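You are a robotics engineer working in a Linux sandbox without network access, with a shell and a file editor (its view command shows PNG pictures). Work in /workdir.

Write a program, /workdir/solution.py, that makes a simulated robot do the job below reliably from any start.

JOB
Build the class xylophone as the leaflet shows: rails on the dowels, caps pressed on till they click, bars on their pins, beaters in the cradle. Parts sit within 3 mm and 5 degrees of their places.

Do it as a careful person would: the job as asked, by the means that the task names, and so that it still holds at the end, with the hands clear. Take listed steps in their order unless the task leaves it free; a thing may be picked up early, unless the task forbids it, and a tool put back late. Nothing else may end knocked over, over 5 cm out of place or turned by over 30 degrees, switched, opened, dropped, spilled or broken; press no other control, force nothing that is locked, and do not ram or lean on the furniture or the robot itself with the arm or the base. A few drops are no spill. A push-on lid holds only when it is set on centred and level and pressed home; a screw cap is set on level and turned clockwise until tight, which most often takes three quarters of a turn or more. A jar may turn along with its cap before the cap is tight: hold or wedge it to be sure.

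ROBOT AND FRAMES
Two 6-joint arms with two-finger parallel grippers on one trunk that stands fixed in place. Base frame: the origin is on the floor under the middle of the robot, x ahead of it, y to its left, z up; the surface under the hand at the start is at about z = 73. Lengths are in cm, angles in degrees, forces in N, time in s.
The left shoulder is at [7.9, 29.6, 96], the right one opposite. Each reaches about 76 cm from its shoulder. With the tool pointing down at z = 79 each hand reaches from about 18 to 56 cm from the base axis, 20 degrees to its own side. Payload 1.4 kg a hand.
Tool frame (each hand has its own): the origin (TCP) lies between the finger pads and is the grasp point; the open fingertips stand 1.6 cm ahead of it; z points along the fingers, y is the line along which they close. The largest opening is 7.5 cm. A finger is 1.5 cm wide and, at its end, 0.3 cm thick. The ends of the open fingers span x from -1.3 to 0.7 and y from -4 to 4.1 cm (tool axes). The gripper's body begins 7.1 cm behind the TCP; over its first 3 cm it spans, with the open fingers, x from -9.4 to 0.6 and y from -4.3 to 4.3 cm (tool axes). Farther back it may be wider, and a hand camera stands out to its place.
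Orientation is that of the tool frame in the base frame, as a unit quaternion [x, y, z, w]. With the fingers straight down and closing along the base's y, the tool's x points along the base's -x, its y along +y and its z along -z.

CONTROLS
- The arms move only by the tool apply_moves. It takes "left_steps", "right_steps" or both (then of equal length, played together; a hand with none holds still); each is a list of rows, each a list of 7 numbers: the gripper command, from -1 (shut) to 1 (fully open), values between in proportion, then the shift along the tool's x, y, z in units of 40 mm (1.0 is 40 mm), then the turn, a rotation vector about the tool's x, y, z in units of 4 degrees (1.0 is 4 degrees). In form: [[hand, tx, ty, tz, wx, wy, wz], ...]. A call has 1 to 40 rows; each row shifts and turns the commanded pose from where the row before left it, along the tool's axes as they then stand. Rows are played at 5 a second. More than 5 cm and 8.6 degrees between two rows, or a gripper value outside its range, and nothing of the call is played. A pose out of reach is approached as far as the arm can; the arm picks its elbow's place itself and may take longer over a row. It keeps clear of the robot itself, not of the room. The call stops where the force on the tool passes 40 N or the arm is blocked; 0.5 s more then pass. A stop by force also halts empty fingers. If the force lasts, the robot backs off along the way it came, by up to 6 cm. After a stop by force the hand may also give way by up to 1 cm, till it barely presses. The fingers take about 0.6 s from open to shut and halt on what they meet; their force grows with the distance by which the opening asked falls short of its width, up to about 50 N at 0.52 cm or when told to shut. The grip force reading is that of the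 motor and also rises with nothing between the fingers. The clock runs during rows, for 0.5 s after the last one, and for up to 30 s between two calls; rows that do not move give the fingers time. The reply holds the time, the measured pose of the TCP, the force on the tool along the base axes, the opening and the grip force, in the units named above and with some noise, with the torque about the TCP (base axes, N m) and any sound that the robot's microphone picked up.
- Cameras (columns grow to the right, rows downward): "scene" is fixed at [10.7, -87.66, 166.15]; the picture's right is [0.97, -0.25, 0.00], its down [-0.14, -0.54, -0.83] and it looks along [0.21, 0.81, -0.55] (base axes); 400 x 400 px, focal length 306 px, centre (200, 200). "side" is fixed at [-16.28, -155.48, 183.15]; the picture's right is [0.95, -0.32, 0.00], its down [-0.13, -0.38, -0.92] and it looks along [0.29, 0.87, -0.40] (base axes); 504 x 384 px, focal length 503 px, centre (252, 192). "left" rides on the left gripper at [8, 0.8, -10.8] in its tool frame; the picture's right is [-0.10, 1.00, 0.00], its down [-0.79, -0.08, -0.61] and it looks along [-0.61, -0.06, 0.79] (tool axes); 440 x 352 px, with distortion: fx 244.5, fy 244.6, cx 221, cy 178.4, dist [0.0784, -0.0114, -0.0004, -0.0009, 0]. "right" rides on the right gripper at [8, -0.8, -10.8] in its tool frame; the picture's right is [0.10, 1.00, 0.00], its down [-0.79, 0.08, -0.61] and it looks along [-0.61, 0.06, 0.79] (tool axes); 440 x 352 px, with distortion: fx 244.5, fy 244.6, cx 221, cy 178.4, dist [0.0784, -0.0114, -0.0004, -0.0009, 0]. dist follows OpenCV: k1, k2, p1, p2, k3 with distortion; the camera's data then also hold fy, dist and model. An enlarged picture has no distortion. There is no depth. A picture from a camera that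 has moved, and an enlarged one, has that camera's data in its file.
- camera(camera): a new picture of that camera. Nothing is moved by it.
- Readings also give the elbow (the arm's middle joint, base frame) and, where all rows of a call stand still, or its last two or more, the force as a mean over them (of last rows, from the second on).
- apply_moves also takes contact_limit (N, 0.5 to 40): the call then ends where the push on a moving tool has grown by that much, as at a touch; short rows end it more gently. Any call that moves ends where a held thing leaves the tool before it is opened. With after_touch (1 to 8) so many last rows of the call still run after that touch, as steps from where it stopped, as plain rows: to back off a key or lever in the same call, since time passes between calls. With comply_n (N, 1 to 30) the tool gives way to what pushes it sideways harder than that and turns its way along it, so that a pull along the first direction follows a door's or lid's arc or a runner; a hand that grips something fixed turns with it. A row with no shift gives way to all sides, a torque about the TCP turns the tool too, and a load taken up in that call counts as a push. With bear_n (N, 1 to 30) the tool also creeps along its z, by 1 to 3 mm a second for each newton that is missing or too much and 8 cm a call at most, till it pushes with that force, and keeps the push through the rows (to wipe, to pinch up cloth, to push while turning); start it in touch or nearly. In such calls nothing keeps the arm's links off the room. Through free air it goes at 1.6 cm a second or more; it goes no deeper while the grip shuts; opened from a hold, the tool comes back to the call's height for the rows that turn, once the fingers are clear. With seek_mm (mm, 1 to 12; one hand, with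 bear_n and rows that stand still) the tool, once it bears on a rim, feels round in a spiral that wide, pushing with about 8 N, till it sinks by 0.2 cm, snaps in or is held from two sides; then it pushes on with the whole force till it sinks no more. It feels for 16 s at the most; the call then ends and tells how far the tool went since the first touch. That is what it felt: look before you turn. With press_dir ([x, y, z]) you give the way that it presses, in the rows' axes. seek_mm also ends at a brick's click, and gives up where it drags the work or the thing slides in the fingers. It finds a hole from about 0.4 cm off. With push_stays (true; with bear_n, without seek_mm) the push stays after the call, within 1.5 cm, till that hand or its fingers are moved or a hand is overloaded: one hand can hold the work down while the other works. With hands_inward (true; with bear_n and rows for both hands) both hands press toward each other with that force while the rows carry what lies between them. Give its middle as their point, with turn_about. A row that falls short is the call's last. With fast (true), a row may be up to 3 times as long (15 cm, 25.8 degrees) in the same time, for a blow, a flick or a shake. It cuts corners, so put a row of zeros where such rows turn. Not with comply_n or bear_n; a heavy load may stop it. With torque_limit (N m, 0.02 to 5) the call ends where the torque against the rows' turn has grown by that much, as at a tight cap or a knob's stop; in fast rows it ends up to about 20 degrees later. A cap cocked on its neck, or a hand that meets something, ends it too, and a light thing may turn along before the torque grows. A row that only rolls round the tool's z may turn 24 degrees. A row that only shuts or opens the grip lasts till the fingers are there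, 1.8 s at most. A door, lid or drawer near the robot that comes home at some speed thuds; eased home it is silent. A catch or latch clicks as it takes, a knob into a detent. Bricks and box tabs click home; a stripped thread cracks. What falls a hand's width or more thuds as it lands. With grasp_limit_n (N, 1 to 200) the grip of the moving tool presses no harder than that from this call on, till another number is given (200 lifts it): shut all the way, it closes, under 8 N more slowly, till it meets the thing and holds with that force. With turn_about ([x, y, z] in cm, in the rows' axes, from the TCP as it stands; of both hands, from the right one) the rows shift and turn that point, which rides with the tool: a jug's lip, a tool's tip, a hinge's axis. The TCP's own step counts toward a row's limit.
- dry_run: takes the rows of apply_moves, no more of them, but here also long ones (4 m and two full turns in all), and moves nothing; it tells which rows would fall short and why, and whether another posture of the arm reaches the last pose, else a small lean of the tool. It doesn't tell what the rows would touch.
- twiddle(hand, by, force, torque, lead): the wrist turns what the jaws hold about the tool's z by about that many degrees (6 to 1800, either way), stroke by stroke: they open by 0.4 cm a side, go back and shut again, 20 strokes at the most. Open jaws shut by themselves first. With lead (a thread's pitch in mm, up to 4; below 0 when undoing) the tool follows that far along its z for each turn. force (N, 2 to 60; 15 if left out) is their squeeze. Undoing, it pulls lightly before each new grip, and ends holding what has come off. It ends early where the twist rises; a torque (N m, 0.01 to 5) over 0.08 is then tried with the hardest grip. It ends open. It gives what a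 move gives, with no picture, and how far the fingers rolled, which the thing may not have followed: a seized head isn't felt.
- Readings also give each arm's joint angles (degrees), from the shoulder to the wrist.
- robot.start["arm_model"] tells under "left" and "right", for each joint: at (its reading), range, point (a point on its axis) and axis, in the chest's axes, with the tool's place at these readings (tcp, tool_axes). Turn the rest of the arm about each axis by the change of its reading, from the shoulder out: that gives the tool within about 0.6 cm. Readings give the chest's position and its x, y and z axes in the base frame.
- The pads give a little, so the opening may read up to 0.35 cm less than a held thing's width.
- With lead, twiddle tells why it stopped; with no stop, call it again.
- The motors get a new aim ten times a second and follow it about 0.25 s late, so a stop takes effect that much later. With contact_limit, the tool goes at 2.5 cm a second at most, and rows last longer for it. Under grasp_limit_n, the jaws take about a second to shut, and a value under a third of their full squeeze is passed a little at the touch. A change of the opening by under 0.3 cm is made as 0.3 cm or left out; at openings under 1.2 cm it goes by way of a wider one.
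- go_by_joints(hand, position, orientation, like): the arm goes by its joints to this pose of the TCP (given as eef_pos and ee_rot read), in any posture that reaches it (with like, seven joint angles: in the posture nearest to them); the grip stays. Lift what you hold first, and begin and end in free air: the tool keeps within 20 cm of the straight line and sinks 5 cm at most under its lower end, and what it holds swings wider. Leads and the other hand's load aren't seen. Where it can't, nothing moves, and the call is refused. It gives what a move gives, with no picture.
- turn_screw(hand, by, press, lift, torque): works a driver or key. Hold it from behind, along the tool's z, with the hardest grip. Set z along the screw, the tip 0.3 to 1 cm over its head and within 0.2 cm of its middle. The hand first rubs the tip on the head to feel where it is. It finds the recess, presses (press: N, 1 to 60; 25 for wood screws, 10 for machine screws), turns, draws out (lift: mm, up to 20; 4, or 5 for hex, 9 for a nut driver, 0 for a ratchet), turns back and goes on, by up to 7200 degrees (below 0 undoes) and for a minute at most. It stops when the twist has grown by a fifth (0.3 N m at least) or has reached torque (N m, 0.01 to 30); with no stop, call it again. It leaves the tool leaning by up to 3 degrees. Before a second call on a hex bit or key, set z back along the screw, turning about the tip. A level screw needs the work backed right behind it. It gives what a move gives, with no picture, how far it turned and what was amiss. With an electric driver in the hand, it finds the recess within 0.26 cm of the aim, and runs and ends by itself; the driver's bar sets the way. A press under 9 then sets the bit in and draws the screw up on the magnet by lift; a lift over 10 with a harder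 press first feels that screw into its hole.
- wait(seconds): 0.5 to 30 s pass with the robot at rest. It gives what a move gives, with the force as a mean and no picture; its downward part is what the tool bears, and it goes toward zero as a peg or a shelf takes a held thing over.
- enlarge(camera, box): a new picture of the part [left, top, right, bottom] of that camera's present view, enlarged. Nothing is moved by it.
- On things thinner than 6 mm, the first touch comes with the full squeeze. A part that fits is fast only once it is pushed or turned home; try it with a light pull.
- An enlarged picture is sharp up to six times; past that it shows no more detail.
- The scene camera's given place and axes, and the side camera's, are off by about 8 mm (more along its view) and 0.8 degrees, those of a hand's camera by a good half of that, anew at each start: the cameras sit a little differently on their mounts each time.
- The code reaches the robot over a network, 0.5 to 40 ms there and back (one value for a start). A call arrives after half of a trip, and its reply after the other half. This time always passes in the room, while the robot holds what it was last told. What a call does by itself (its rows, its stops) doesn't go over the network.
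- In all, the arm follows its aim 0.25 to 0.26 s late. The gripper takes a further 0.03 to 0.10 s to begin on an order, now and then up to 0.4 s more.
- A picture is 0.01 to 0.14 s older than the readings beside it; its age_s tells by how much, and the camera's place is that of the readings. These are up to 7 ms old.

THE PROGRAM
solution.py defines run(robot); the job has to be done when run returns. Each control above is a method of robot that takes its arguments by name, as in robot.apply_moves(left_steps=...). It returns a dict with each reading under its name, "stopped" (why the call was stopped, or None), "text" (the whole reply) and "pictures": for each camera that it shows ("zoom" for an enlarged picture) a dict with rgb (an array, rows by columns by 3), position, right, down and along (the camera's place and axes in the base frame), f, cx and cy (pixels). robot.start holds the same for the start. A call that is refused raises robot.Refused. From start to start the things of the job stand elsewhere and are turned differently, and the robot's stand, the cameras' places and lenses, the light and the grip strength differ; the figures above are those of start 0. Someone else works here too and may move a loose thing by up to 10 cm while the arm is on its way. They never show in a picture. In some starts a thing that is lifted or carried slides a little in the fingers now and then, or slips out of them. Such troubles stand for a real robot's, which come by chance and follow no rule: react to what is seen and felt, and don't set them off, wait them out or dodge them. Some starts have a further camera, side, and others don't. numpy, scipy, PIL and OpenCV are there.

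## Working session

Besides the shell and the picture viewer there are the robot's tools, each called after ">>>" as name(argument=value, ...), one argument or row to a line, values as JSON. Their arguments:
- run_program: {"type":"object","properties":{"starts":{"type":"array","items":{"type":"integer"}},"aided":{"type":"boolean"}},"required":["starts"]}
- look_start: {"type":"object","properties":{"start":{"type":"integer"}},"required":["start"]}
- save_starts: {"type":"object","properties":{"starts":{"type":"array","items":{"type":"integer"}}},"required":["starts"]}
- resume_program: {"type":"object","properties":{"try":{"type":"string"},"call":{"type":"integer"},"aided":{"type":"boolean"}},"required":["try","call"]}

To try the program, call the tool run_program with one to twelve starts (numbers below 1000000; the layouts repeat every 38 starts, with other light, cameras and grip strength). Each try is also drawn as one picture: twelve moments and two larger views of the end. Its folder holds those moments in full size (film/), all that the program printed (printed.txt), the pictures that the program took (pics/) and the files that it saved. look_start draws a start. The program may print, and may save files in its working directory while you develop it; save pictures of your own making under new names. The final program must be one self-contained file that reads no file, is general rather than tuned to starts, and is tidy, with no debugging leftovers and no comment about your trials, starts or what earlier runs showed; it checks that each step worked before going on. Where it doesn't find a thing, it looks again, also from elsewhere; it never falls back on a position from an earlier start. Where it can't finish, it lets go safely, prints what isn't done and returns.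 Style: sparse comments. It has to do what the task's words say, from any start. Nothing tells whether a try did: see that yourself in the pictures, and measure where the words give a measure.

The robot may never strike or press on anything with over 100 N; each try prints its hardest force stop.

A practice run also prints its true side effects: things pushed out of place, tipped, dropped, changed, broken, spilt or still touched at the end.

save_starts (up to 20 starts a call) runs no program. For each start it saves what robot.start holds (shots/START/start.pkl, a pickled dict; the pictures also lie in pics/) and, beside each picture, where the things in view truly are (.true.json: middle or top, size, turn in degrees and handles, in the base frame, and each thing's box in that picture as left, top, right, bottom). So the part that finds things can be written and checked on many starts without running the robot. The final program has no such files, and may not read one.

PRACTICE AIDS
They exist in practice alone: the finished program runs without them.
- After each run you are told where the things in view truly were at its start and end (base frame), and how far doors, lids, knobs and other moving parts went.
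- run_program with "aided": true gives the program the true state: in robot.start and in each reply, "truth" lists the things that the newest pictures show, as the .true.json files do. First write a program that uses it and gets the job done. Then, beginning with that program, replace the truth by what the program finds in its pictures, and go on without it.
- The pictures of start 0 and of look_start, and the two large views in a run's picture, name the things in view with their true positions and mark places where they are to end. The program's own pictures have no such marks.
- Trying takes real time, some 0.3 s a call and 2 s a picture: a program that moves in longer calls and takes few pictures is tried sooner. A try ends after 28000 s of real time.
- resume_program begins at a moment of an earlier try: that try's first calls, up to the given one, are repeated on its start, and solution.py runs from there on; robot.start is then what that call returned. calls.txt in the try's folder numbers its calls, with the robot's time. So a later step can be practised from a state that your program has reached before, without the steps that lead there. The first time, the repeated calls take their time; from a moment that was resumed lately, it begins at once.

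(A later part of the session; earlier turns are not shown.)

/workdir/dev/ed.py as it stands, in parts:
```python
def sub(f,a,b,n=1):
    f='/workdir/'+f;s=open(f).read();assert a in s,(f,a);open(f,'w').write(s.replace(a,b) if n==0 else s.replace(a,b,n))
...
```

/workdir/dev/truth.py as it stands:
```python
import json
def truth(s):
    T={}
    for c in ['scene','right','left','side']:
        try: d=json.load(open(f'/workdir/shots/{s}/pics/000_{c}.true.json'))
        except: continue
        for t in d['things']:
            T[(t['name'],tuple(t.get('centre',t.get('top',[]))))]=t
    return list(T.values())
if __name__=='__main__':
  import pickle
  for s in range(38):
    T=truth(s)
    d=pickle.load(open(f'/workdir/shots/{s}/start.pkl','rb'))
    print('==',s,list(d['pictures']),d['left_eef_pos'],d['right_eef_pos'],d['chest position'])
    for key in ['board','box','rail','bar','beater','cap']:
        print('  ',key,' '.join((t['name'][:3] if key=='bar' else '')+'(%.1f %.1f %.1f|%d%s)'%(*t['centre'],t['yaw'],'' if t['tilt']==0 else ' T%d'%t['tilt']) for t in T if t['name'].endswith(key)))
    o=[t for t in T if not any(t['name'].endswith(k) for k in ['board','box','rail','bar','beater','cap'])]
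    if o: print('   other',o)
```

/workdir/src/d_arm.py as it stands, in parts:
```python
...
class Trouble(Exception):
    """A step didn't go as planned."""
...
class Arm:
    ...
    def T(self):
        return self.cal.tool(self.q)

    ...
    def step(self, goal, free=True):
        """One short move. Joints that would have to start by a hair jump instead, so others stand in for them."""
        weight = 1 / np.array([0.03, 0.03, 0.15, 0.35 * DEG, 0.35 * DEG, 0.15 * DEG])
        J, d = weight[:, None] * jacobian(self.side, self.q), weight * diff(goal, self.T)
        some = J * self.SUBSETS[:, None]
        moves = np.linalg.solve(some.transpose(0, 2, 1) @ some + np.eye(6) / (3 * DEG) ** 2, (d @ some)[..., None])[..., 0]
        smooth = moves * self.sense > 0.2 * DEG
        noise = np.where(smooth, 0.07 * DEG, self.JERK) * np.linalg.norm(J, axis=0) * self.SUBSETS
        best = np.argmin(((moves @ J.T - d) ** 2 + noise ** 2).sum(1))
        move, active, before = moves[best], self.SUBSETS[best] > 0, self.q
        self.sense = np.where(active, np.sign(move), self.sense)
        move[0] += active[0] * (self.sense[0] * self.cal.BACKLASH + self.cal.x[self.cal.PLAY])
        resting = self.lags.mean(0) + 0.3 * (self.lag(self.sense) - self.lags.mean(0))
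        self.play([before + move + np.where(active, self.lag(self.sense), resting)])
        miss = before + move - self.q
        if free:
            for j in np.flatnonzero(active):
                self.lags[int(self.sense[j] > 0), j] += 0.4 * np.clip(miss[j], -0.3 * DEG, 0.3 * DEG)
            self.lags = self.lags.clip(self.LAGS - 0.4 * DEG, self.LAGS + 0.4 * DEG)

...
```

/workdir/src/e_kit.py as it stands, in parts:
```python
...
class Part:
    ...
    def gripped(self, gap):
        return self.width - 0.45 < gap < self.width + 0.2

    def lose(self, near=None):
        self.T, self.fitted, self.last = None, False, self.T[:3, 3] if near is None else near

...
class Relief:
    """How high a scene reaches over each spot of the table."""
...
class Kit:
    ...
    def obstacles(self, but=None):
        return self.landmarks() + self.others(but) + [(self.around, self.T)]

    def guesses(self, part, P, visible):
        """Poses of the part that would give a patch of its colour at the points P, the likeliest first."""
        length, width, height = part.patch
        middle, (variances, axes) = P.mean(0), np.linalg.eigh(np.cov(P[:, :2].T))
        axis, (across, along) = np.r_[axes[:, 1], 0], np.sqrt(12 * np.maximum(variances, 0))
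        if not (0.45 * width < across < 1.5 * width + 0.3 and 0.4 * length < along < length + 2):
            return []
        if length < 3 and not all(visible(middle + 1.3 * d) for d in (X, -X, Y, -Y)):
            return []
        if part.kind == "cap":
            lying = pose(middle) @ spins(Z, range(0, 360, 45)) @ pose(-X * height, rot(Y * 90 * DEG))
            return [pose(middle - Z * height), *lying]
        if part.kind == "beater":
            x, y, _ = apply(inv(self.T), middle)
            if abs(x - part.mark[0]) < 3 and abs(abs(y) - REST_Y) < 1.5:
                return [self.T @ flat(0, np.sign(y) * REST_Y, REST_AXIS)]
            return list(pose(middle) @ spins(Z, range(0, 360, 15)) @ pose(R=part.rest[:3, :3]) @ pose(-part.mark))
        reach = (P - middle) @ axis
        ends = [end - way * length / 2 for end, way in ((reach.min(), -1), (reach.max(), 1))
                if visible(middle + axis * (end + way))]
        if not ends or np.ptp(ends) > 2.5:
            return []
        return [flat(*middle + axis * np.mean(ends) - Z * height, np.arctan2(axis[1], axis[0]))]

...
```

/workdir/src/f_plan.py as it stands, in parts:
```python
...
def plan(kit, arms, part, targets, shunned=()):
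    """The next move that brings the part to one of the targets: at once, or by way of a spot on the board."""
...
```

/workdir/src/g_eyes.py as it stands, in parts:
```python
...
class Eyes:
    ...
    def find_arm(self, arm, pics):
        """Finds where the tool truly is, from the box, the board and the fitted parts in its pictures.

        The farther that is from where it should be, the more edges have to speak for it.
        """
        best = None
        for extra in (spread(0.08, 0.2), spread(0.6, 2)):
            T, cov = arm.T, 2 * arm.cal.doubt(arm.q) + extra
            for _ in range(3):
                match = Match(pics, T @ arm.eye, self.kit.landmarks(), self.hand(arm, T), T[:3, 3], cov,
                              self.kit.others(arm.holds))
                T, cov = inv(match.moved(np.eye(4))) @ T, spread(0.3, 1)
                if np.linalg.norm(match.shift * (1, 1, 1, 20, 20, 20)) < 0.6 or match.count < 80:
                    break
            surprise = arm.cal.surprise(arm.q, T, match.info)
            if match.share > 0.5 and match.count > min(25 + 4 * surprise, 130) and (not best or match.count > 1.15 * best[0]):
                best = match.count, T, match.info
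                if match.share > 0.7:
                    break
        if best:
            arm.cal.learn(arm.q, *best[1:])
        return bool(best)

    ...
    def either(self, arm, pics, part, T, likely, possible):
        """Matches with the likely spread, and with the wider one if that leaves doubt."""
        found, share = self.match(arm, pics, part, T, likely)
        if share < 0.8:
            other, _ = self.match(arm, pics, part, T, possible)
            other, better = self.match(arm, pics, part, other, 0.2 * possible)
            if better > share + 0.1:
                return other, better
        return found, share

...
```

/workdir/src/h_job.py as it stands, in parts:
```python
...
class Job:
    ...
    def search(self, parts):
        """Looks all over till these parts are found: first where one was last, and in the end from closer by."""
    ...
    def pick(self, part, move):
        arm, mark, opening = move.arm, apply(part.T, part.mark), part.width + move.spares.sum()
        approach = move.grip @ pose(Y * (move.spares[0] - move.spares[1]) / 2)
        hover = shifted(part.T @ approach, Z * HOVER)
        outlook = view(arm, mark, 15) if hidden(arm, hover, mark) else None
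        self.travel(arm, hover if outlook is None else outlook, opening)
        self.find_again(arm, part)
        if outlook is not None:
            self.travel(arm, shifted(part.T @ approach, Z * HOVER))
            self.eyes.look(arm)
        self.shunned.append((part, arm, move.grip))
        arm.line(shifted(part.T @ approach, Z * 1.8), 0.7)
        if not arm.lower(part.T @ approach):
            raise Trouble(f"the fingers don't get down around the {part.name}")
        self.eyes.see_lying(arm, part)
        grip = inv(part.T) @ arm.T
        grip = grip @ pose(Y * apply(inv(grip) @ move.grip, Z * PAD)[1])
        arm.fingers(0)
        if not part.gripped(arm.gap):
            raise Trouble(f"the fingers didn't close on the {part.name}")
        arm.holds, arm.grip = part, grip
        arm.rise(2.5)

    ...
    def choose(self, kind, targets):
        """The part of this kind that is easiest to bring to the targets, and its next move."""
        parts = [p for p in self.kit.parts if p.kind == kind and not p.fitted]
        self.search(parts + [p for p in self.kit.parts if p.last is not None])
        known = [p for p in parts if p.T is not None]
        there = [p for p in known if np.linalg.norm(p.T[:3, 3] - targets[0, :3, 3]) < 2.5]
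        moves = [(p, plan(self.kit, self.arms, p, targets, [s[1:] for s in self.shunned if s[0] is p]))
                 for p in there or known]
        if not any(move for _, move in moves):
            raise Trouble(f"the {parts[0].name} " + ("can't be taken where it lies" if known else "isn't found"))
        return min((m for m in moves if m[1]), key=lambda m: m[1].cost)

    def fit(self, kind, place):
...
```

```bash
cd /workdir; cat dev/mock.py dev/dbg.py dev/ed.py dev/build.py dev/fake.py; cat tmp/truth.txt | head -60
```

```text
"""offline smoke test: python3 mock.py LAYOUT [setup-code]; runs /workdir/solution.py (built with dbg) in tmp/mockK"""
import sys,os,pickle,time,traceback
os.environ['OMP_NUM_THREADS']='1'
sys.path.insert(0,'/workdir/dev')
from load import *
from truth import truth
from fake import kit_from
load(globals(),'f')
class Mock:
    class Refused(Exception): pass
    def __init__(s,k):
        s.start=pickle.load(open(f'/workdir/shots/{k}/start.pkl','rb'));s.kit=kit_from(globals(),truth(k));s.t=0;s.A={};rng=np.random.default_rng(k);s.hook=None;s.heard=''
        free=iter([(-9,25),(-12,-27),(-14,33)])
        for p in s.kit.parts:
            if p.T is None: p.T=s.kit.T@flat(*next(free),0)
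        s.places=[(kind,s.kit.T@T) for kind,T in s.kit.steps()]
        for h in('left','right'):
            a=Arm.__new__(Arm);a.hand=h;a.side=1 if h=='left' else -1;a.q=None;a.clicked=False;a.cal=Calibration(a.side);a.note(s.start)
            a.cal.x[:6]=rng.normal(size=6)*1.2*DEG;a.cmd=fk(a.side,a.q);a.lens=s.start['pictures'][h];a.mount=inv(a.cmd)@Picture(a.lens).read;a.holds=None;s.A[h]=a
    def reply(s):
        r=dict(stopped=None,text='',time=s.t,pictures={})
        if s.heard: r['heard']=s.heard;s.heard=''
        for h,a in s.A.items():
            T=fk(a.side,a.q);an=a.q/DEG*np.where((0,1,1,1,0,0),1,-a.side)+(0,0,90,0,90,0)
            r.update({h+'_eef_pos':T[:3,3].round(2).tolist(),h+'_ee_rot':Rotation.from_matrix(T[:3,:3]).as_quat().round(3).tolist(),h+'_ft_force':[0,0,0],h+'_moment':[0,0,0],h+'_finger_gap':a.gap,h+'_joint angles':np.insert(an,2,0).round(1).tolist()})
        return r
    def place(s,p,T):
        for kind,P in s.places:
            if kind==p.kind:
                for G in P@p.turns:
                    m=p.misses(T,G)
                    if np.abs(m[:,:2]).max()<.4 and np.abs(m[:,2]).max()<p.guide and (p.kind!='cap' or T[2,2]>.9): return G
    def depth(s,a,q):
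        p=a.holds;T=a.cal.tool(q)@inv(a.grip);G=s.place(p,T)
        return G[2,3]-T[2,3] if G is not None else -np.percentile(s.relief.gaps(T,p.cloud[:,None]),1)
    def move(s,a):
        aim=ik(a.side,a.cmd)
        if slack(a.side,aim)<-3*DEG: print('MOCK out of reach',a.hand,aim/DEG)
        q=np.clip(a.q,aim-Arm.LAGS[1],aim-Arm.LAGS[0]);p=a.holds
        if p and s.depth(a,q)>max(0,s.depth(a,a.q))+1e-3:
            d=s.depth(a,q)
            if d>.6 and a.cal.tool(q)[2,3]>a.T[2,3]-.2: print('MOCK bump',p.kind,a.T[:3,3])
            if p.kind=='cap' and d>1.2 and not p.fitted and s.place(p,a.T@inv(a.grip)) is not None: p.fitted=True;s.heard='snap'
            q=a.cal.joints(shifted(a.T,-Z*max(0,-s.depth(a,a.q)))) if s.depth(a,a.q)<-.05 else a.q
        a.q=q
        if p: p.T=a.T@inv(a.grip)
        elif s.relief.gaps(a.T,hand_cloud(round(a.gap,1)))<-.3 and a.T[2,3]>82: print('MOCK hand hits',a.hand,a.T[:3,3])
        if s.hook: s.hook(s,a)
    def jaws(s,a,o):
        if a.holds:
            if o>a.gap+.15:
                p=a.holds;a.holds=None;G=s.place(p,p.T);a.gap=o
                if G is not None: p.T=shifted(G,np.r_[.3*(p.T-G)[:2,3],0])
                else:
                    d=s.relief.gaps(p.T,p.cloud);p.T=shifted(p.T,-Z*d)
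                    if d>.5: print('MOCK drop',p.kind,d)
                s.relief=Relief(s.kit.obstacles())
            return
        for p in s.kit.parts:
            P=apply(inv(a.T)@p.T,np.vstack([x.edges[:,0] for x in p.shape]));m=(np.abs(P[:,0]+.3)<1)&(P[:,2]>0)&(P[:,2]<1.7)&(np.abs(P[:,1])<a.gap/2+.1)
            if m.any() and o<np.ptp(P[m,1])-.2 and np.ptp(P[m,1])>.5:
                p.T=a.T@pose(-Y*(P[m,1].max()+P[m,1].min())/2)@inv(a.T)@p.T;a.holds=p;a.grip=inv(p.T)@a.T;a.gap=np.ptp(P[m,1])-.1;s.relief=Relief(s.kit.obstacles(p));return
        a.gap=o
    def apply_moves(s,left_steps=None,right_steps=None):
        a=s.A['left' if left_steps else 'right'];rows=np.array(left_steps or right_steps);assert len(rows)<=40 and np.abs(rows[:,0]).max()<=1
        for r in rows:
            assert np.linalg.norm(r[1:4])<1.25 and np.linalg.norm(r[4:])<2.15
            s.jaws(a,(r[0]+1)*3.75);a.cmd=a.cmd@pose(r[1:4]*4,rot(r[4:]*4*DEG));s.move(a);s.t+=.2
        s.t+=.5;return s.reply()
    def go_by_joints(s,hand,position,orientation,like):
        a=s.A[hand];a.cmd=pose(position,Rotation.from_quat(orientation).as_matrix());s.move(a);return s.reply()
    def wait(s,seconds): s.t+=seconds;return s.reply()
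    def enlarge(s,camera,box):
        a=s.A[camera];L=a.lens;k=440/(box[2]-box[0]);R=fk(a.side,a.q)@a.mount;C=a.T@a.mount
        d=dict(rgb=np.zeros((352,440,3),np.uint8),f=L['f']*k,cx=(L['cx']-box[0])*k,cy=(L['cy']-box[1])*k,position=R[:3,3].round(2),right=R[:3,0].round(4),down=R[:3,1].round(4),along=R[:3,2].round(4))
        pic=Picture(d);v,u=np.mgrid[.5:352:2,.5:440:2];rays=pic.rays(np.c_[u.ravel(),v.ravel()]);g=round(a.gap,1)
        sc=s.kit.obstacles()+[(fingertips(g)+hand_shade(g,False),a.T),([block((-15,16.4),(-48,48),(83,86),'hand')],np.eye(4))]
        de,w=cast([(b,inv(C)@T) for b,T in sc],rays);rgb=np.array([x.rgb for b,_ in sc for x in b]+[(120,120,120)])[w].reshape(176,220,3)
        P=apply(C,rays*np.minimum(de,500)[:,None]).reshape(176,220,3);n=np.abs(unit(np.cross(np.gradient(P,axis=0),np.gradient(P,axis=1))))
        d['rgb']=cv2.resize((rgb*(n@(.62,.72,1)/n.sum(-1).clip(.1))[...,None]).clip(0,255).astype(np.uint8),(440,352),interpolation=cv2.INTER_LINEAR)
        return dict(stopped=None,text='',pictures=dict(zoom=d))
if __name__=='__main__':
    k=int(sys.argv[1]);m=Mock(k);kit=m.kit
    if len(sys.argv)>2: exec(sys.argv[2])
    m.relief=Relief(kit.obstacles());d='/workdir/tmp/mock%d'%k;os.system('rm -rf %s;mkdir -p %s'%(d,d));os.chdir(d)
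    import runpy
    runpy.run_path('/workdir/solution.py')['run'](m)
    print('not in place:',[p.kind for p in kit.parts if m.place(p,p.T) is None])
import pickle,time,traceback,os
np.set_printoptions(precision=2,suppress=True,linewidth=200)
SN=open('snaps.pkl','wb');LOG=open('log.txt','w');STATE=dict(t=0,n=0,calls=0,truth={},last=[]);SAVE=[]
def log(*a):
    print('[%d %.0f]'%(STATE['calls'],STATE['t']),*a,file=LOG,flush=True)
class Spy:
    def __init__(s,r): s.r=r;s.start=r.start;s.Refused=r.Refused;s.take(r.start)
    def take(s,r):
        STATE['t']=r.get('time',STATE['t'])
        if r.get('truth'): STATE['last']=r['truth']
        odd={k:v for k,v in r.items() if not k.startswith(('left_','right_','chest','time','text','pictures','truth','arm_model')) and 'times; it has' not in k and 'joints allow' not in k and 'head pan' not in k and not(k=='stopped' and v is None)}
        odd.pop('stops so far',0)
        if odd: log('   REPLY',odd)
    def __getattr__(s,n):
        f=getattr(s.r,n)
        def g(**k):
            STATE['calls']+=1;r=f(**k);s.take(r);return r
        return g
def d6(d): return '%s %s'%(d[:3],d[3:]/DEG)
def overlay(pic,C,group,others,im=None,col=(0,255,0)):
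    im=np.ascontiguousarray(pic.rgb[:,:,::-1]).copy() if im is None else im
    V=inv(C);P,n,st=outline(pic,[(a,V@T) for a,T in group],[(a,V@T) for a,T in others],5)
    for (u,v),k in zip(pic.project(P),st.any(1)): cv2.circle(im,(int(u*8+.5),int(v*8+.5)),4,col if k else (255,255,0),-1,cv2.LINE_AA,3)
    return im
def tr(part,T):
    """truth minus estimate of the part's middle"""
    lo=np.min([s.low for s in part.shape],0);hi=np.max([s.high for s in part.shape],0);c=apply(T,(lo+hi)/2)
    ts=[t for t in STATE['last'] if part.kind in t['name'].split()]
    if not ts: return ''
    t=min(ts,key=lambda t:np.linalg.norm(np.array(t['centre'])-c))
    return 'truth-est %s yaw %.0f/%.1f tilt %s'%(np.array(t['centre'])-c,t['yaw'],yaw_of(T)/DEG,t['tilt'])
def wrapm(cls,name):
    def deco(f):
        old=getattr(cls,name)
        setattr(cls,name,lambda s,*a,**k:f(old,s,*a,**k))
    return deco
_Match=Match
class Match(_Match):
    def __init__(s,*a):
        _Match.__init__(s,*a);STATE['match']=s
@wrapm(Eyes,'find_arm')
def _(old,s,arm,pics):
    snap=pickle.dumps(dict(call=STATE['calls'],side=arm.side,cal=(arm.cal.x,arm.cal.P),q=arm.q,eye=arm.eye,gap=arm.gap,grip=arm.grip,holds=s.kit.parts.index(arm.holds) if arm.holds else None,kit=s.kit.T,parts=[(p.T,p.fitted) for p in s.kit.parts],pics=[(p.f,p.centre,p.read[:3,3]) for p in pics]));SN.write(snap);SN.flush()
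    T=arm.T;ok=old(s,arm,pics);m=STATE['match']
    log('  reg',arm.hand[0],'OK' if ok else 'FAIL','%.2f/%d'%(m.share,m.count),d6(diff(arm.T,T)),'sd',np.sqrt(np.diag(arm.cal.doubt(arm.q)))[:3]);STATE['pics']=pics
    if not ok: shot(s,arm,pics,None,None,'regfail')
    return ok
def shot(s,arm,pics,part,T,tag):
    ims=[]
    for p in pics:
        im=overlay(p,arm.T@arm.eye,s.kit.landmarks(),s.hand(arm,arm.T)+s.kit.others(arm.holds))
        if part: im=overlay(p,arm.T@arm.eye,[(part.shape,T)],s.kit.landmarks()+s.kit.others(part,arm.holds)+s.hand(arm,arm.T,False),im,(255,0,255))
        ims.append(im)
    im=np.hstack(ims);n='%04d_%s'%(STATE['calls'],tag);cv2.putText(im,n,(4,345),0,.5,(0,255,255),1);cv2.imwrite('v'+n+'.jpg',im)
@wrapm(Eyes,'either')
def _(old,s,arm,pics,part,T,*a):
    F,sh=old(s,arm,pics,part,T,*a);tag='held' if arm.holds is part else 'lying'
    log('  see',tag,part.kind,'%.2f/%d'%(sh,STATE['match'].count),d6(diff(F,T)),'box',apply(inv(s.kit.T),F[:3,3]),'tilt %.1f'%(np.arccos(min(1,F[2,2]))/DEG));shot(s,arm,pics,part,F,tag+'_'+part.kind)
    return F,sh
@wrapm(Arm,'step')
def _(old,s,goal,*a):
    q=s.q;old(s,goal,*a);log('     step z %.2f'%s.T[2,3],d6(diff(s.T,goal)),'F',s.force.round(0),'| aim',(s.aim-q)/DEG,'went',(s.q-q)/DEG)
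@wrapm(Arm,'bear')
def _(old,s,f,*a):
    old(s,f,*a);log('     bear',f,s.T[:3,3],'F',s.force,'gap',s.gap,'CLICK' if s.clicked else '')
@wrapm(Arm,'fingers')
def _(old,s,o):
    old(s,o);log('  fingers %.2f -> %.2f'%(o,s.gap))
@wrapm(Job,'pick')
def _(old,s,part,m):
    T=part.T@m.grip;log('PICK',part.kind,m.arm.hand,'at',part.T[:3,3],'pitch %.0f yaw %.0f cost %.1f open %.1f'%(np.arcsin(-T[2,0])/DEG,np.arctan2(-T[0,1],T[1,1])/DEG,m.cost,m.spares.sum()),'to',m.target[:3,3]);return old(s,part,m)
@wrapm(Job,'put_on')
def _(old,s,arm,T):
    log('PUT',arm.holds.kind,apply(inv(s.kit.T),T[:3,3]));return old(s,arm,T)
@wrapm(Job,'set_down')
def _(old,s,arm,T):
    log('SET',arm.holds.kind,apply(inv(s.kit.T),T[:3,3]));STATE['notes'].append('set');return old(s,arm,T)
STATE['notes']=[]
def _ti(s,*a):
    Exception.__init__(s,*a);log('TROUBLE',*a);STATE['notes'].append('[%d %s]'%(STATE['calls'],str(a[0]).replace('the ','')[:46]))
Trouble.__init__=_ti
@wrapm(Job,'look_at')
def _(old,s,p,*a):
    log('LOOK',apply(inv(s.kit.T),p),*a);old(s,p,*a);STATE['looks']=STATE.get('looks',0)+1;log('   missing',[q.kind for q in s.kit.parts if q.T is None])
@wrapm(Part,'lose')
def _(old,s,*a):
    log('LOSE',s.kind);STATE['notes'].append('lose '+s.kind);old(s,*a)
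@wrapm(Eyes,'find_camera')
def _(old,s,arm):
    r=old(s,arm);log('eye',arm.hand,'%.2f'%r[0],d6(diff(r[1],arm.mount)));return r
@wrapm(Job,'fit')
def _(old,s,kind,place):
    STATE['notes'].append(kind[:3]+'@%d'%STATE['calls']);old(s,kind,place)
_run=run
def run(robot):
    t0=time.time()
    try: _run(Spy(robot))
    except Exception: print('CRASH',traceback.format_exc(-1)[-330:]);log(traceback.format_exc())
    finally: print(' '.join(STATE['notes']),'| looks',STATE.get('looks'),'real %.0f'%(time.time()-t0))
JL=open('joints.txt','w')
@wrapm(Arm,'note')
def _(old,s,r):
    q=s.q;old(s,r);h=s.hand+'_'
    if q is not None: JL.write(' '.join('%.5f'%v for v in np.r_[STATE['calls'],s.side,r['time'],s.holds is not None,q,s.aim,s.q,r[h+'ft_force'],r[h+'moment'],r[h+'joint angles'],r[h+'eef_pos'],r[h+'ee_rot']])+'\n');JL.flush()
def sub(f,a,b,n=1):
    f='/workdir/'+f;s=open(f).read();assert a in s,(f,a);open(f,'w').write(s.replace(a,b) if n==0 else s.replace(a,b,n))
def between(f,a,b,new):
    f='/workdir/'+f;s=open(f).read();i=s.index(a);j=s.index(b,i) if b else len(s);open(f,'w').write(s[:i]+new+s[j:])
import sys,glob
src=''.join(open(f).read() for f in sorted(glob.glob('/workdir/src/*.py')))
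for t in sys.argv[1:]: src+='\n\n'+open('/workdir/dev/%s.py'%t).read()
compile(src,'solution.py','exec')
open('/workdir/solution.py','w').write(src);print(len(src.splitlines()),'lines')
from load import *
import time
from truth import truth
def kit_from(G,Ts):
    globals().update({k:v for k,v in G.items() if not k.startswith('__')})
    kit=Kit();b=[t for t in Ts if 'beater' in t['name']]
    kit.T=flat(round((b[0]['centre'][0]-.95-3.9)/5)*5+3.9,round(np.mean([t['centre'][1] for t in b])),74.2)
    for t in [t for t in Ts if 'yaw' in t]:
        n,c,yaw=t['name'],t['centre'],t['yaw']*DEG
        kind=n.split()[0] if n.endswith('bar') else n.split()[-1]
        p=next((p for p in kit.parts if p.kind==kind and p.T is None),None)
        if p is None: continue
        z=74.2 if t['foot_top_z'][0]>73.6 else 73.
        p.T=flat(c[0]-.85,c[1],c[2]) if kind=='beater' else flat(c[0],c[1],z,yaw+(kind in BARS)*90*DEG)
    return kit
class Rob:
    Refused=Exception
    def go_by_joints(s,**k): raise Exception
    def __init__(s,k): s.start=pickle.load(open(f'/workdir/shots/{k}/start.pkl','rb'))
def one(k):
    kit=kit_from(globals(),truth(k));r=Rob(k);arms=[Arm(r,h) for h in('left','right')];t0=time.time();out=[]
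    for kind,place in kit.steps():
        ps=[p for p in kit.parts if p.kind==kind and not p.fitted and p.T is not None]
        if not ps: out.append(kind+'?');continue
        tg=kit.T@place@ps[0].turns
        for it in range(4):
            ms=[(plan(kit,arms,p,tg),p) for p in ps];ms=[m for m in ms if m[0]]
            if not ms: out.append(kind+' FAIL');ps[0].T=tg[0];ps[0].fitted=True;break
            m,p=min(ms,key=lambda m:m[0].cost);T=m.target@m.grip
            a=m.arm
            try:
                a.q=a.cal.joints(tool([27,46*a.side,96]));route(kit,a,shifted(p.T@m.grip,Z*HOVER))
                a.q=a.cal.joints(shifted(p.T@m.grip,Z*2.5));a.holds=p;a.grip=m.grip;a.gap=a.opening=p.width
                route(kit,a,shifted(T,Z*(p.guide+2)));e=''
            except Trouble: e='NOWAY'
            a.holds=None;el=a.cal.joints(shifted(T,Z*2))[2]/DEG
            if hidden(a,p.T@m.grip,apply(p.T,p.mark)): e+='H'
            if m.spares.min()<.4: e+='t%.2f'%m.spares.min()
            if el<-45: e+='e%d'%el
            ln=np.arccos(-T[2,2])/DEG
            if e or m.cost>2.5 or ln>30: out.append('%s:%s%d/%.1f%s'%(kind[:3],m.arm.hand[0],ln,m.cost,e))
            p.T=m.target
            if np.abs(tg-m.target).max((1,2)).min()<1e-6: p.fitted=True;break
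            out.append('>')
    return '%d %s %.0fs %s'%(k,kit.T[:2,3],time.time()-t0,' '.join(out))
load(globals(),'f')
if __name__=='__main__':
    import multiprocessing as mp
    for r in mp.Pool(2).imap(one,list(map(int,sys.argv[1:])) or range(38)): print(r,flush=True)
== 0 ['scene', 'right', 'left', 'side'] [32.17, 23.03, 102.34] [25.61, -9.22, 99.97] [0.01, 0.0, 95.99]
   board 
   box 
   rail (22.5 14.3 75.6|98 T20) (29.3 -1.0 75.7|-90)
   bar red(46.7 -26.6 74.7|-90) ora(46.7 29.5 74.7|-90) yel(46.7 -36.4 74.7|-90) gre(46.7 19.7 74.7|-90) tea(46.7 -21.7 74.7|-90) blu(47.9 33.9 74.7|93) pur(46.7 -31.5 74.7|-90) pin(45.1 24.3 74.7|84)
   beater (44.9 39.2 76.1|91 T90) (44.8 -41.2 76.1|91 T90)
   cap (30.7 23.9 75.0|81) (29.4 27.0 75.0|-72) (28.0 -26.1 75.0|169) (33.0 -37.4 75.0|25)
== 1 ['scene', 'right', 'left', 'side'] [27.25, 44.87, 96.23] [29.48, -15.55, 101.68] [0.02, 0.0, 96.01]
   board (49.6 -11.0 74.8|-90)
   box 
   rail (35.3 -11.0 75.7|-90) (39.3 -11.0 75.7|-90)
   bar red(56.7 -36.6 74.7|-90) ora(56.7 19.5 74.7|-90) yel(56.7 -46.4 74.7|-90) gre(37.6 21.4 74.7|91) tea(56.7 -31.7 74.7|-90) blu(56.7 24.4 74.7|-90) pur(40.9 -42.2 74.7|-31) pin(56.7 14.6 74.7|-90)
   beater (54.9 29.2 76.1|90 T90) (54.8 -51.2 76.1|90 T90)
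   cap (45.1 25.3 75.0|-124) (34.5 10.5 75.0|-150) (31.4 -27.6 73.8|-102)
== 2 ['scene', 'right', 'left', 'side'] [35.05, 18.22, 96.52] [31.04, -11.97, 96.48] [0.01, 0.02, 96.02]
   board 
   box 
   rail (35.3 -1.0 75.7|-90) (39.3 -1.0 75.7|-90)
   bar red(56.7 -26.6 74.7|-90) ora(51.3 28.8 74.7|89) yel(56.7 -36.4 74.7|-90) gre(56.7 19.7 74.7|-90) tea(60.3 -22.4 74.7|91) blu(56.7 34.4 74.7|-90) pur(56.7 -31.5 74.7|-90) pin(50.9 23.8 74.7|-86)
   beater (54.9 39.2 76.1|91 T90) (54.8 -41.2 76.1|91 T90)
   cap (37.2 19.8 75.0|145) (42.4 24.8 75.0|105) (44.4 -35.1 75.0|-9) (47.5 -32.0 75.0|-96)
== 3 ['scene', 'right', 'left', 'side'] [30.44, 13.46, 98.54] [30.82, -12.68, 96.55] [-0.01, -0.01, 96.01]
   board 
   box 
   rail (25.3 -6.0 75.7|-90) (29.3 -6.0 75.7|-90)
   bar red(38.3 -30.6 74.7|90) ora(46.7 24.5 74.7|-90) yel(47.1 -39.3 74.7|-110) gre(46.7 14.7 74.7|-90) tea(46.7 -26.7 74.7|-90) blu(46.7 29.4 74.7|-90) pur(30.7 -41.3 74.7|-6) pin(46.7 19.6 74.7|-90)
   beater (44.9 34.2 76.1|91 T90) (44.8 -46.2 76.1|91 T90)
   cap (29.1 27.0 75.0|144) (37.7 29.4 75.0|-103) (25.7 -30.7 75.0|47) (34.7 -38.6 75.0|-180)
== 4 ['scene', 'right', 'left', 'side'] [27.2, 3.3, 98.55] [34.21, -19.66, 96.48] [0.0, -0.0, 96.02]
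   board (39.6 -11.0 74.8|-90)
   box (43.9 -11.0 77.3|-90)
   rail (25.3 -11.0 75.7|-90) (29.5 -6.5 75.7|-91)
   bar red(46.7 -36.6 74.7|-90) ora(37.4 18.6 74.7|91) yel(51.1 -46.4 74.7|-91) gre(46.7 9.7 74.7|-90) tea(46.7 -31.7 74.7|-90) blu(46.7 24.4 74.7|-90) pur(29.8 -42.2 74.7|-111) pin(46.7 14.6 74.7|-90)
   beater (44.9 29.2 76.1|91 T90) (44.8 -51.2 76.1|91 T90)
   cap (24.7 15.4 75.0|-40) (36.9 25.6 75.0|-146)
== 5 ['scene', 'right', 'left', 'side'] [29.6, 26.27, 101.27] [26.75, -5.67, 96.43] [-0.01, 0.0, 95.99]
   board 
   box 
   rail (25.3 4.0 75.7|-90) (29.3 4.0 75.7|-90)
   bar red(46.7 -21.6 74.7|-90) ora(46.7 34.5 74.7|-90) yel(46.7 -31.4 74.7|-90) gre(46.7 24.7 74.7|-90) tea(41.8 -16.2 74.7|-93) blu(46.7 39.4 74.7|-90) pur(46.7 -26.5 74.7|-90) pin(26.6 35.1 74.7|-96)
   beater (44.9 44.2 76.1|91 T90) (44.8 -36.2 76.1|91 T90)
   cap (37.1 30.8 75.0|127) (32.1 42.8 75.0|-178) (29.2 -30.6 75.0|-4) (34.4 -27.3 75.0|-3)
== 6 ['scene', 'right', 'left', 'side'] [32.81, 21.89, 99.58] [26.93, -3.86, 96.52] [0.0, -0.01, 96.0]
   board (39.6 4.0 74.8|-90)
   box 
   rail (25.3 4.0 75.7|-90) (29.3 4.0 75.7|-90)
   bar red(46.7 -21.6 74.7|-90) ora(46.7 34.5 74.7|-90) yel(46.7 -31.4 74.7|-90) gre(46.7 24.7 74.7|-90) tea(46.7 -16.7 74.7|-90) blu(46.7 39.4 74.7|-90) pur(46.7 -26.5 74.7|-90) pin(46.7 29.6 74.7|-90)
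   beater (44.9 44.2 76.1|91 T90) (44.8 -36.2 76.1|91 T90)
   cap (29.7 26.1 75.0|5) (23.4 -16.3 75.0|7) (33.6 -30.4 75.0|11)
== 7 ['scene', 'right', 'left', 'side'] [27.05, 45.15, 101.61] [33.93, -19.4, 96.44] [-0.0, 0.01, 95.99]
   board 
   box 
   rail (35.3 -6.0 75.7|-90) (39.3 -6.0 75.7|-90)
   bar red(56.7 -31.6 74.7|-90) ora(56.7 24.5 74.7|-90) yel(56.7 -41.4 74.7|-90) gre(56.7 14.7 74.7|-90) tea(58.4 -27.2 74.7|-87) blu(56.7 29.4 74.7|-90) pur(56.7 -36.5 74.7|-90) pin(56.7 19.6 74.7|-90)
   beater (54.9 34.2 76.1|91 T90) (54.8 -46.2 76.1|91 T90)
   cap (41.4 19.3 75.0|-45) (36.9 20.1 75.0|-86) (32.2 -21.6 73.8|-80) (40.8 -41.4 75.0|67)
== 8 ['scene', 'right', 'left', 'side'] [29.39, 15.98, 98.95] [26.74, -6.05, 96.49] [-0.0, 0.01, 96.01]
   board 
   box 
   rail (25.3 -1.0 75.7|-90) (29.3 -1.0 75.7|-90)
```

View /workdir/start0/pics/000_scene.png

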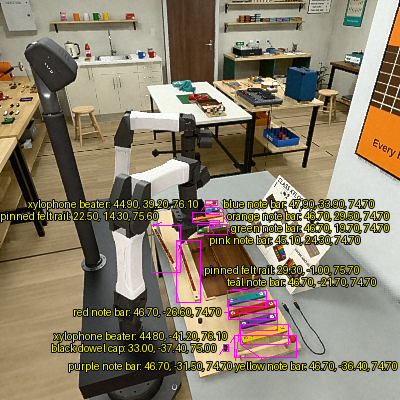

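```bash
cd /workdir; ls runs | tail -30; grep -A6 -E "^== (13|19|27) " tmp/truth.txt; python3 - <<'E'
import sys
sys.path.insert(0,'dev')
from truth import truth
for k in (13,19,27):
    for t in truth(k):
        if 'rail' in t['name'] or 'cap' in t['name']: print(k,{a:b for a,b in t.items() if a in('name','centre','tilt','yaw','size','foot_top_z')})
E
```

```text
021_start89
021_start95
022_start100
022_start103
022_start104
022_start105
022_start106
022_start113
022_start84
022_start97
023_start44
023_start47
024_start104
024_start44
024_start76
024_start78
024_start86
024_start93
025_start116
025_start131
025_start142
025_start46
025_start48
025_start52
025_start59
025_start62
025_start67
025_start70
025_start72
025_start75
== 13 ['scene', 'right', 'left', 'side'] [26.87, 4.65, 96.57] [30.79, -24.68, 99.8] [-0.01, -0.0, 95.99]
   board 
   box 
   rail (19.7 -16.4 73.4|-90 T135) (27.5 -5.0 75.7|-95)
   bar red(46.7 -36.6 74.7|-90) ora(46.7 19.5 74.7|-90) yel(46.7 -46.4 74.7|-90) gre(46.7 9.7 74.7|-90) tea(30.2 -44.4 74.7|89) blu(46.7 24.4 74.7|-90) pur(46.7 -41.5 74.7|-90) pin(46.7 14.6 74.7|-90)
   beater (44.9 29.2 76.1|91 T90) (44.8 -51.2 76.1|91 T90)
   cap (32.1 20.6 75.0|-45) (31.2 24.5 75.0|10) (29.0 -31.5 75.0|54) (29.5 -35.7 75.0|66)
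--
== 19 ['scene', 'right', 'left', 'side'] [27.8, 44.16, 102.03] [24.21, -47.83, 99.67] [0.0, 0.02, 95.98]
   board 
   box 
   rail (35.3 -11.0 75.7|-90) (39.3 -11.0 75.7|-90)
   bar red(56.7 -36.6 74.7|-90) ora(56.7 19.5 74.7|-90) yel(56.7 -46.4 74.7|-90) gre(56.7 9.7 74.7|-90) tea(56.7 -31.7 74.7|-90) blu(56.7 24.4 74.7|-90) pur(56.7 -41.5 74.7|-90) pin(56.7 14.6 74.7|-90)
   beater (54.9 29.2 76.1|91 T90) (54.8 -51.2 76.1|91 T90)
   cap (47.7 24.2 75.0|164) (37.8 20.9 75.0|-88) (44.4 -46.6 75.0|142) (67.9 -42.2 73.8|140 T88)
--
== 27 ['scene', 'right', 'left', 'side'] [29.94, 15.11, 102.61] [34.84, -18.45, 96.46] [0.01, -0.0, 96.0]
   board 
   box 
   rail (35.3 -6.0 75.7|-90) (39.3 -6.0 75.7|-90)
   bar red(49.3 -32.3 74.7|-90) ora(56.7 24.5 74.7|-90) yel(56.7 -41.4 74.7|-90) gre(56.7 14.7 74.7|-90) tea(56.7 -26.7 74.7|-90) blu(38.3 27.0 74.7|-116) pur(53.6 -37.0 74.7|85) pin(56.7 19.6 74.7|-90)
   beater (54.9 34.2 76.1|91 T90) (54.8 -46.2 76.1|91 T90)
   cap (46.9 17.0 75.0|-103) (70.0 18.5 73.8|118 T88) (45.4 -42.4 75.0|53) (33.9 -32.0 75.0|71)
13 {'name': 'pinned felt rail', 'centre': [19.7, -16.4, 73.4], 'size': [33.5, 1.8, 3.1], 'yaw': -90.0, 'tilt': 135, 'foot_top_z': [71.7, 75.1]}
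13 {'name': 'pinned felt rail', 'centre': [27.5, -5.0, 75.7], 'size': [33.5, 1.8, 3.1], 'yaw': -95.0, 'tilt': 0, 'foot_top_z': [74.2, 77.3]}
13 {'name': 'black dowel cap', 'centre': [32.1, 20.6, 75.0], 'size': [1.6, 1.6, 1.6], 'yaw': -45.0, 'tilt': 0, 'foot_top_z': [74.2, 75.8]}
13 {'name': 'black dowel cap', 'centre': [31.2, 24.5, 75.0], 'size': [1.6, 1.6, 1.6], 'yaw': 10.0, 'tilt': 0, 'foot_top_z': [74.2, 75.8]}
13 {'name': 'black dowel cap', 'centre': [29.0, -31.5, 75.0], 'size': [1.6, 1.6, 1.6], 'yaw': 54.0, 'tilt': 0, 'foot_top_z': [74.2, 75.8]}
13 {'name': 'black dowel cap', 'centre': [29.5, -35.7, 75.0], 'size': [1.6, 1.6, 1.6], 'yaw': 66.0, 'tilt': 0, 'foot_top_z': [74.2, 75.8]}
19 {'name': 'pinned felt rail', 'centre': [35.3, -11.0, 75.7], 'size': [33.5, 1.8, 3.1], 'yaw': -90.0, 'tilt': 0, 'foot_top_z': [74.2, 77.3]}
19 {'name': 'pinned felt rail', 'centre': [39.3, -11.0, 75.7], 'size': [33.5, 1.8, 3.1], 'yaw': -90.0, 'tilt': 0, 'foot_top_z': [74.2, 77.3]}
19 {'name': 'black dowel cap', 'centre': [47.7, 24.2, 75.0], 'size': [1.6, 1.6, 1.6], 'yaw': 164.0, 'tilt': 0, 'foot_top_z': [74.2, 75.8]}
19 {'name': 'black dowel cap', 'centre': [37.8, 20.9, 75.0], 'size': [1.6, 1.6, 1.6], 'yaw': -88.0, 'tilt': 0, 'foot_top_z': [74.2, 75.8]}
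19 {'name': 'black dowel cap', 'centre': [44.4, -46.6, 75.0], 'size': [1.6, 1.6, 1.6], 'yaw': 142.0, 'tilt': 0, 'foot_top_z': [74.2, 75.8]}
19 {'name': 'black dowel cap', 'centre': [67.9, -42.2, 73.8], 'size': [1.6, 1.6, 1.6], 'yaw': 140.0, 'tilt': 88, 'foot_top_z': [72.7, 74.9]}
27 {'name': 'pinned felt rail', 'centre': [35.3, -6.0, 75.7], 'size': [33.5, 1.8, 3.1], 'yaw': -90.0, 'tilt': 0, 'foot_top_z': [74.2, 77.3]}
27 {'name': 'pinned felt rail', 'centre': [39.3, -6.0, 75.7], 'size': [33.5, 1.8, 3.1], 'yaw': -90.0, 'tilt': 0, 'foot_top_z': [74.2, 77.3]}
27 {'name': 'black dowel cap', 'centre': [46.9, 17.0, 75.0], 'size': [1.6, 1.6, 1.6], 'yaw': -103.0, 'tilt': 0, 'foot_top_z': [74.2, 75.8]}
27 {'name': 'black dowel cap', 'centre': [70.0, 18.5, 73.8], 'size': [1.6, 1.6, 1.6], 'yaw': 118.0, 'tilt': 88, 'foot_top_z': [72.7, 74.9]}
27 {'name': 'black dowel cap', 'centre': [45.4, -42.4, 75.0], 'size': [1.6, 1.6, 1.6], 'yaw': 53.0, 'tilt': 0, 'foot_top_z': [74.2, 75.8]}
27 {'name': 'black dowel cap', 'centre': [33.9, -32.0, 75.0], 'size': [1.6, 1.6, 1.6], 'yaw': 71.0, 'tilt': 0, 'foot_top_z': [74.2, 75.8]}
```

```bash
cd /workdir/dev; cat > e.py <<'E'
from ed import *
sub('src/d_arm.py','''        best = np.argmin(((moves @ J.T - d) ** 2 + noise ** 2).sum(1))
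''','''        idle = (moves @ J[2] - d[2] / 2) * d[2] < -0.1
        best = np.argmin(((moves @ J.T - d) ** 2 + noise ** 2).sum(1) + 1000 * idle)
''')
sub('src/e_kit.py','''    def guesses(self, part, P, visible):''','''    def bears(self, part, T):
        """Whether the part, at T, rests on something with both its halves."""
        gaps = Relief(self.obstacles(part)).gaps(T, part.cloud[:, None])
        return all(gaps[part.cloud[:, 0] * half > -0.6].min() < 0.45 for half in (1, -1))

    def guesses(self, part, P, visible):''')
sub('src/g_eyes.py','''            if better > share + 0.1:
''','''            if better > share + 0.1 and (part is arm.holds or self.kit.bears(part, other)):
''')
sub('src/h_job.py','''        if not part.gripped(arm.gap):
            raise''','''        if not part.gripped(arm.gap):
            part.lose()
            raise''')
sub('src/h_job.py','''        self.search(parts + [p for p in self.kit.parts if p.last is not None])
        known = [p for p in parts if p.T is not None]
        there = [p for p in known if np.linalg.norm(p.T[:3, 3] - targets[0, :3, 3]) < 2.5]
        moves = [(p, plan(self.kit, self.arms, p, targets, [s[1:] for s in self.shunned if s[0] is p]))
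                 for p in there or known]
        if not any(move for _, move in moves):
            raise Trouble(f"the {parts[0].name} " + ("can't be taken where it lies" if known else "isn't found"))
        return min((m for m in moves if m[1]), key=lambda m: m[1].cost)
''','''        for _ in range(3):
            self.search(parts + [p for p in self.kit.parts if p.last is not None])
            known = [p for p in parts if p.T is not None]
            if not known:
                raise Trouble(f"the {parts[0].name} isn't found")
            there = [p for p in known if np.linalg.norm(p.T[:3, 3] - targets[0, :3, 3]) < 2.5]
            moves = [(p, plan(self.kit, self.arms, p, targets, [s[1:] for s in self.shunned if s[0] is p]))
                     for p in there or known]
            if any(move for _, move in moves):
                return min((m for m in moves if m[1]), key=lambda m: m[1].cost)
            for part in there or known:
                part.lose()
        raise Trouble(f"the {parts[0].name} can't be taken where it lies")
''')
E
python3 e.py; cd ..; python3 dev/build.py dbg; (python3 dev/mock.py 2 > tmp/m2.txt 2>&1 & python3 dev/mock.py 10 > tmp/m10.txt 2>&1; wait); tail -5 tmp/m2.txt tmp/m10.txt
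```

```text
1671 linestail: option used in invalid context -- 5
```

```bash
cd /workdir; for f in tmp/m2.txt tmp/m10.txt; do tail -n 8 $f; done
```

```text
Not finished: the beater can't be taken where it lies. Still to be fitted: beater.
rai@62 rai@109 cap@155 [192 cap has slid in fingers] set cap@246 cap@286 cap@328 [335 cap has moved] red@377 set ora@450 yel@495 gre@540 set tea@615 blu@660 set pur@735 pin@779 set bea@853 bea@895 set lose beater [931 beater isn't where it was] lose beater lose beater [950 beater isn't where it was] lose beater [964 beater isn't where it was] lose beater lose beater lose beater [982 beater can't be taken where it lies] | looks 14 real 113
not in place: ['beater']
Not finished: the beater can't be taken where it lies. Still to be fitted: beater.
rai@125 rai@171 cap@221 cap@262 cap@303 cap@345 red@387 ora@431 yel@476 gre@521 tea@566 blu@611 pur@657 pin@703 bea@749 bea@791 set lose beater [825 beater isn't where it was] lose beater lose beater [852 beater isn't where it was] lose beater lose beater [879 beater isn't where it was] lose beater [897 beater isn't where it was] lose beater lose beater [924 beater isn't where it was] lose beater lose beater [951 beater isn't where it was] lose beater lose beater lose beater [981 beater can't be taken where it lies] | looks 45 real 140
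not in place: ['beater']
```

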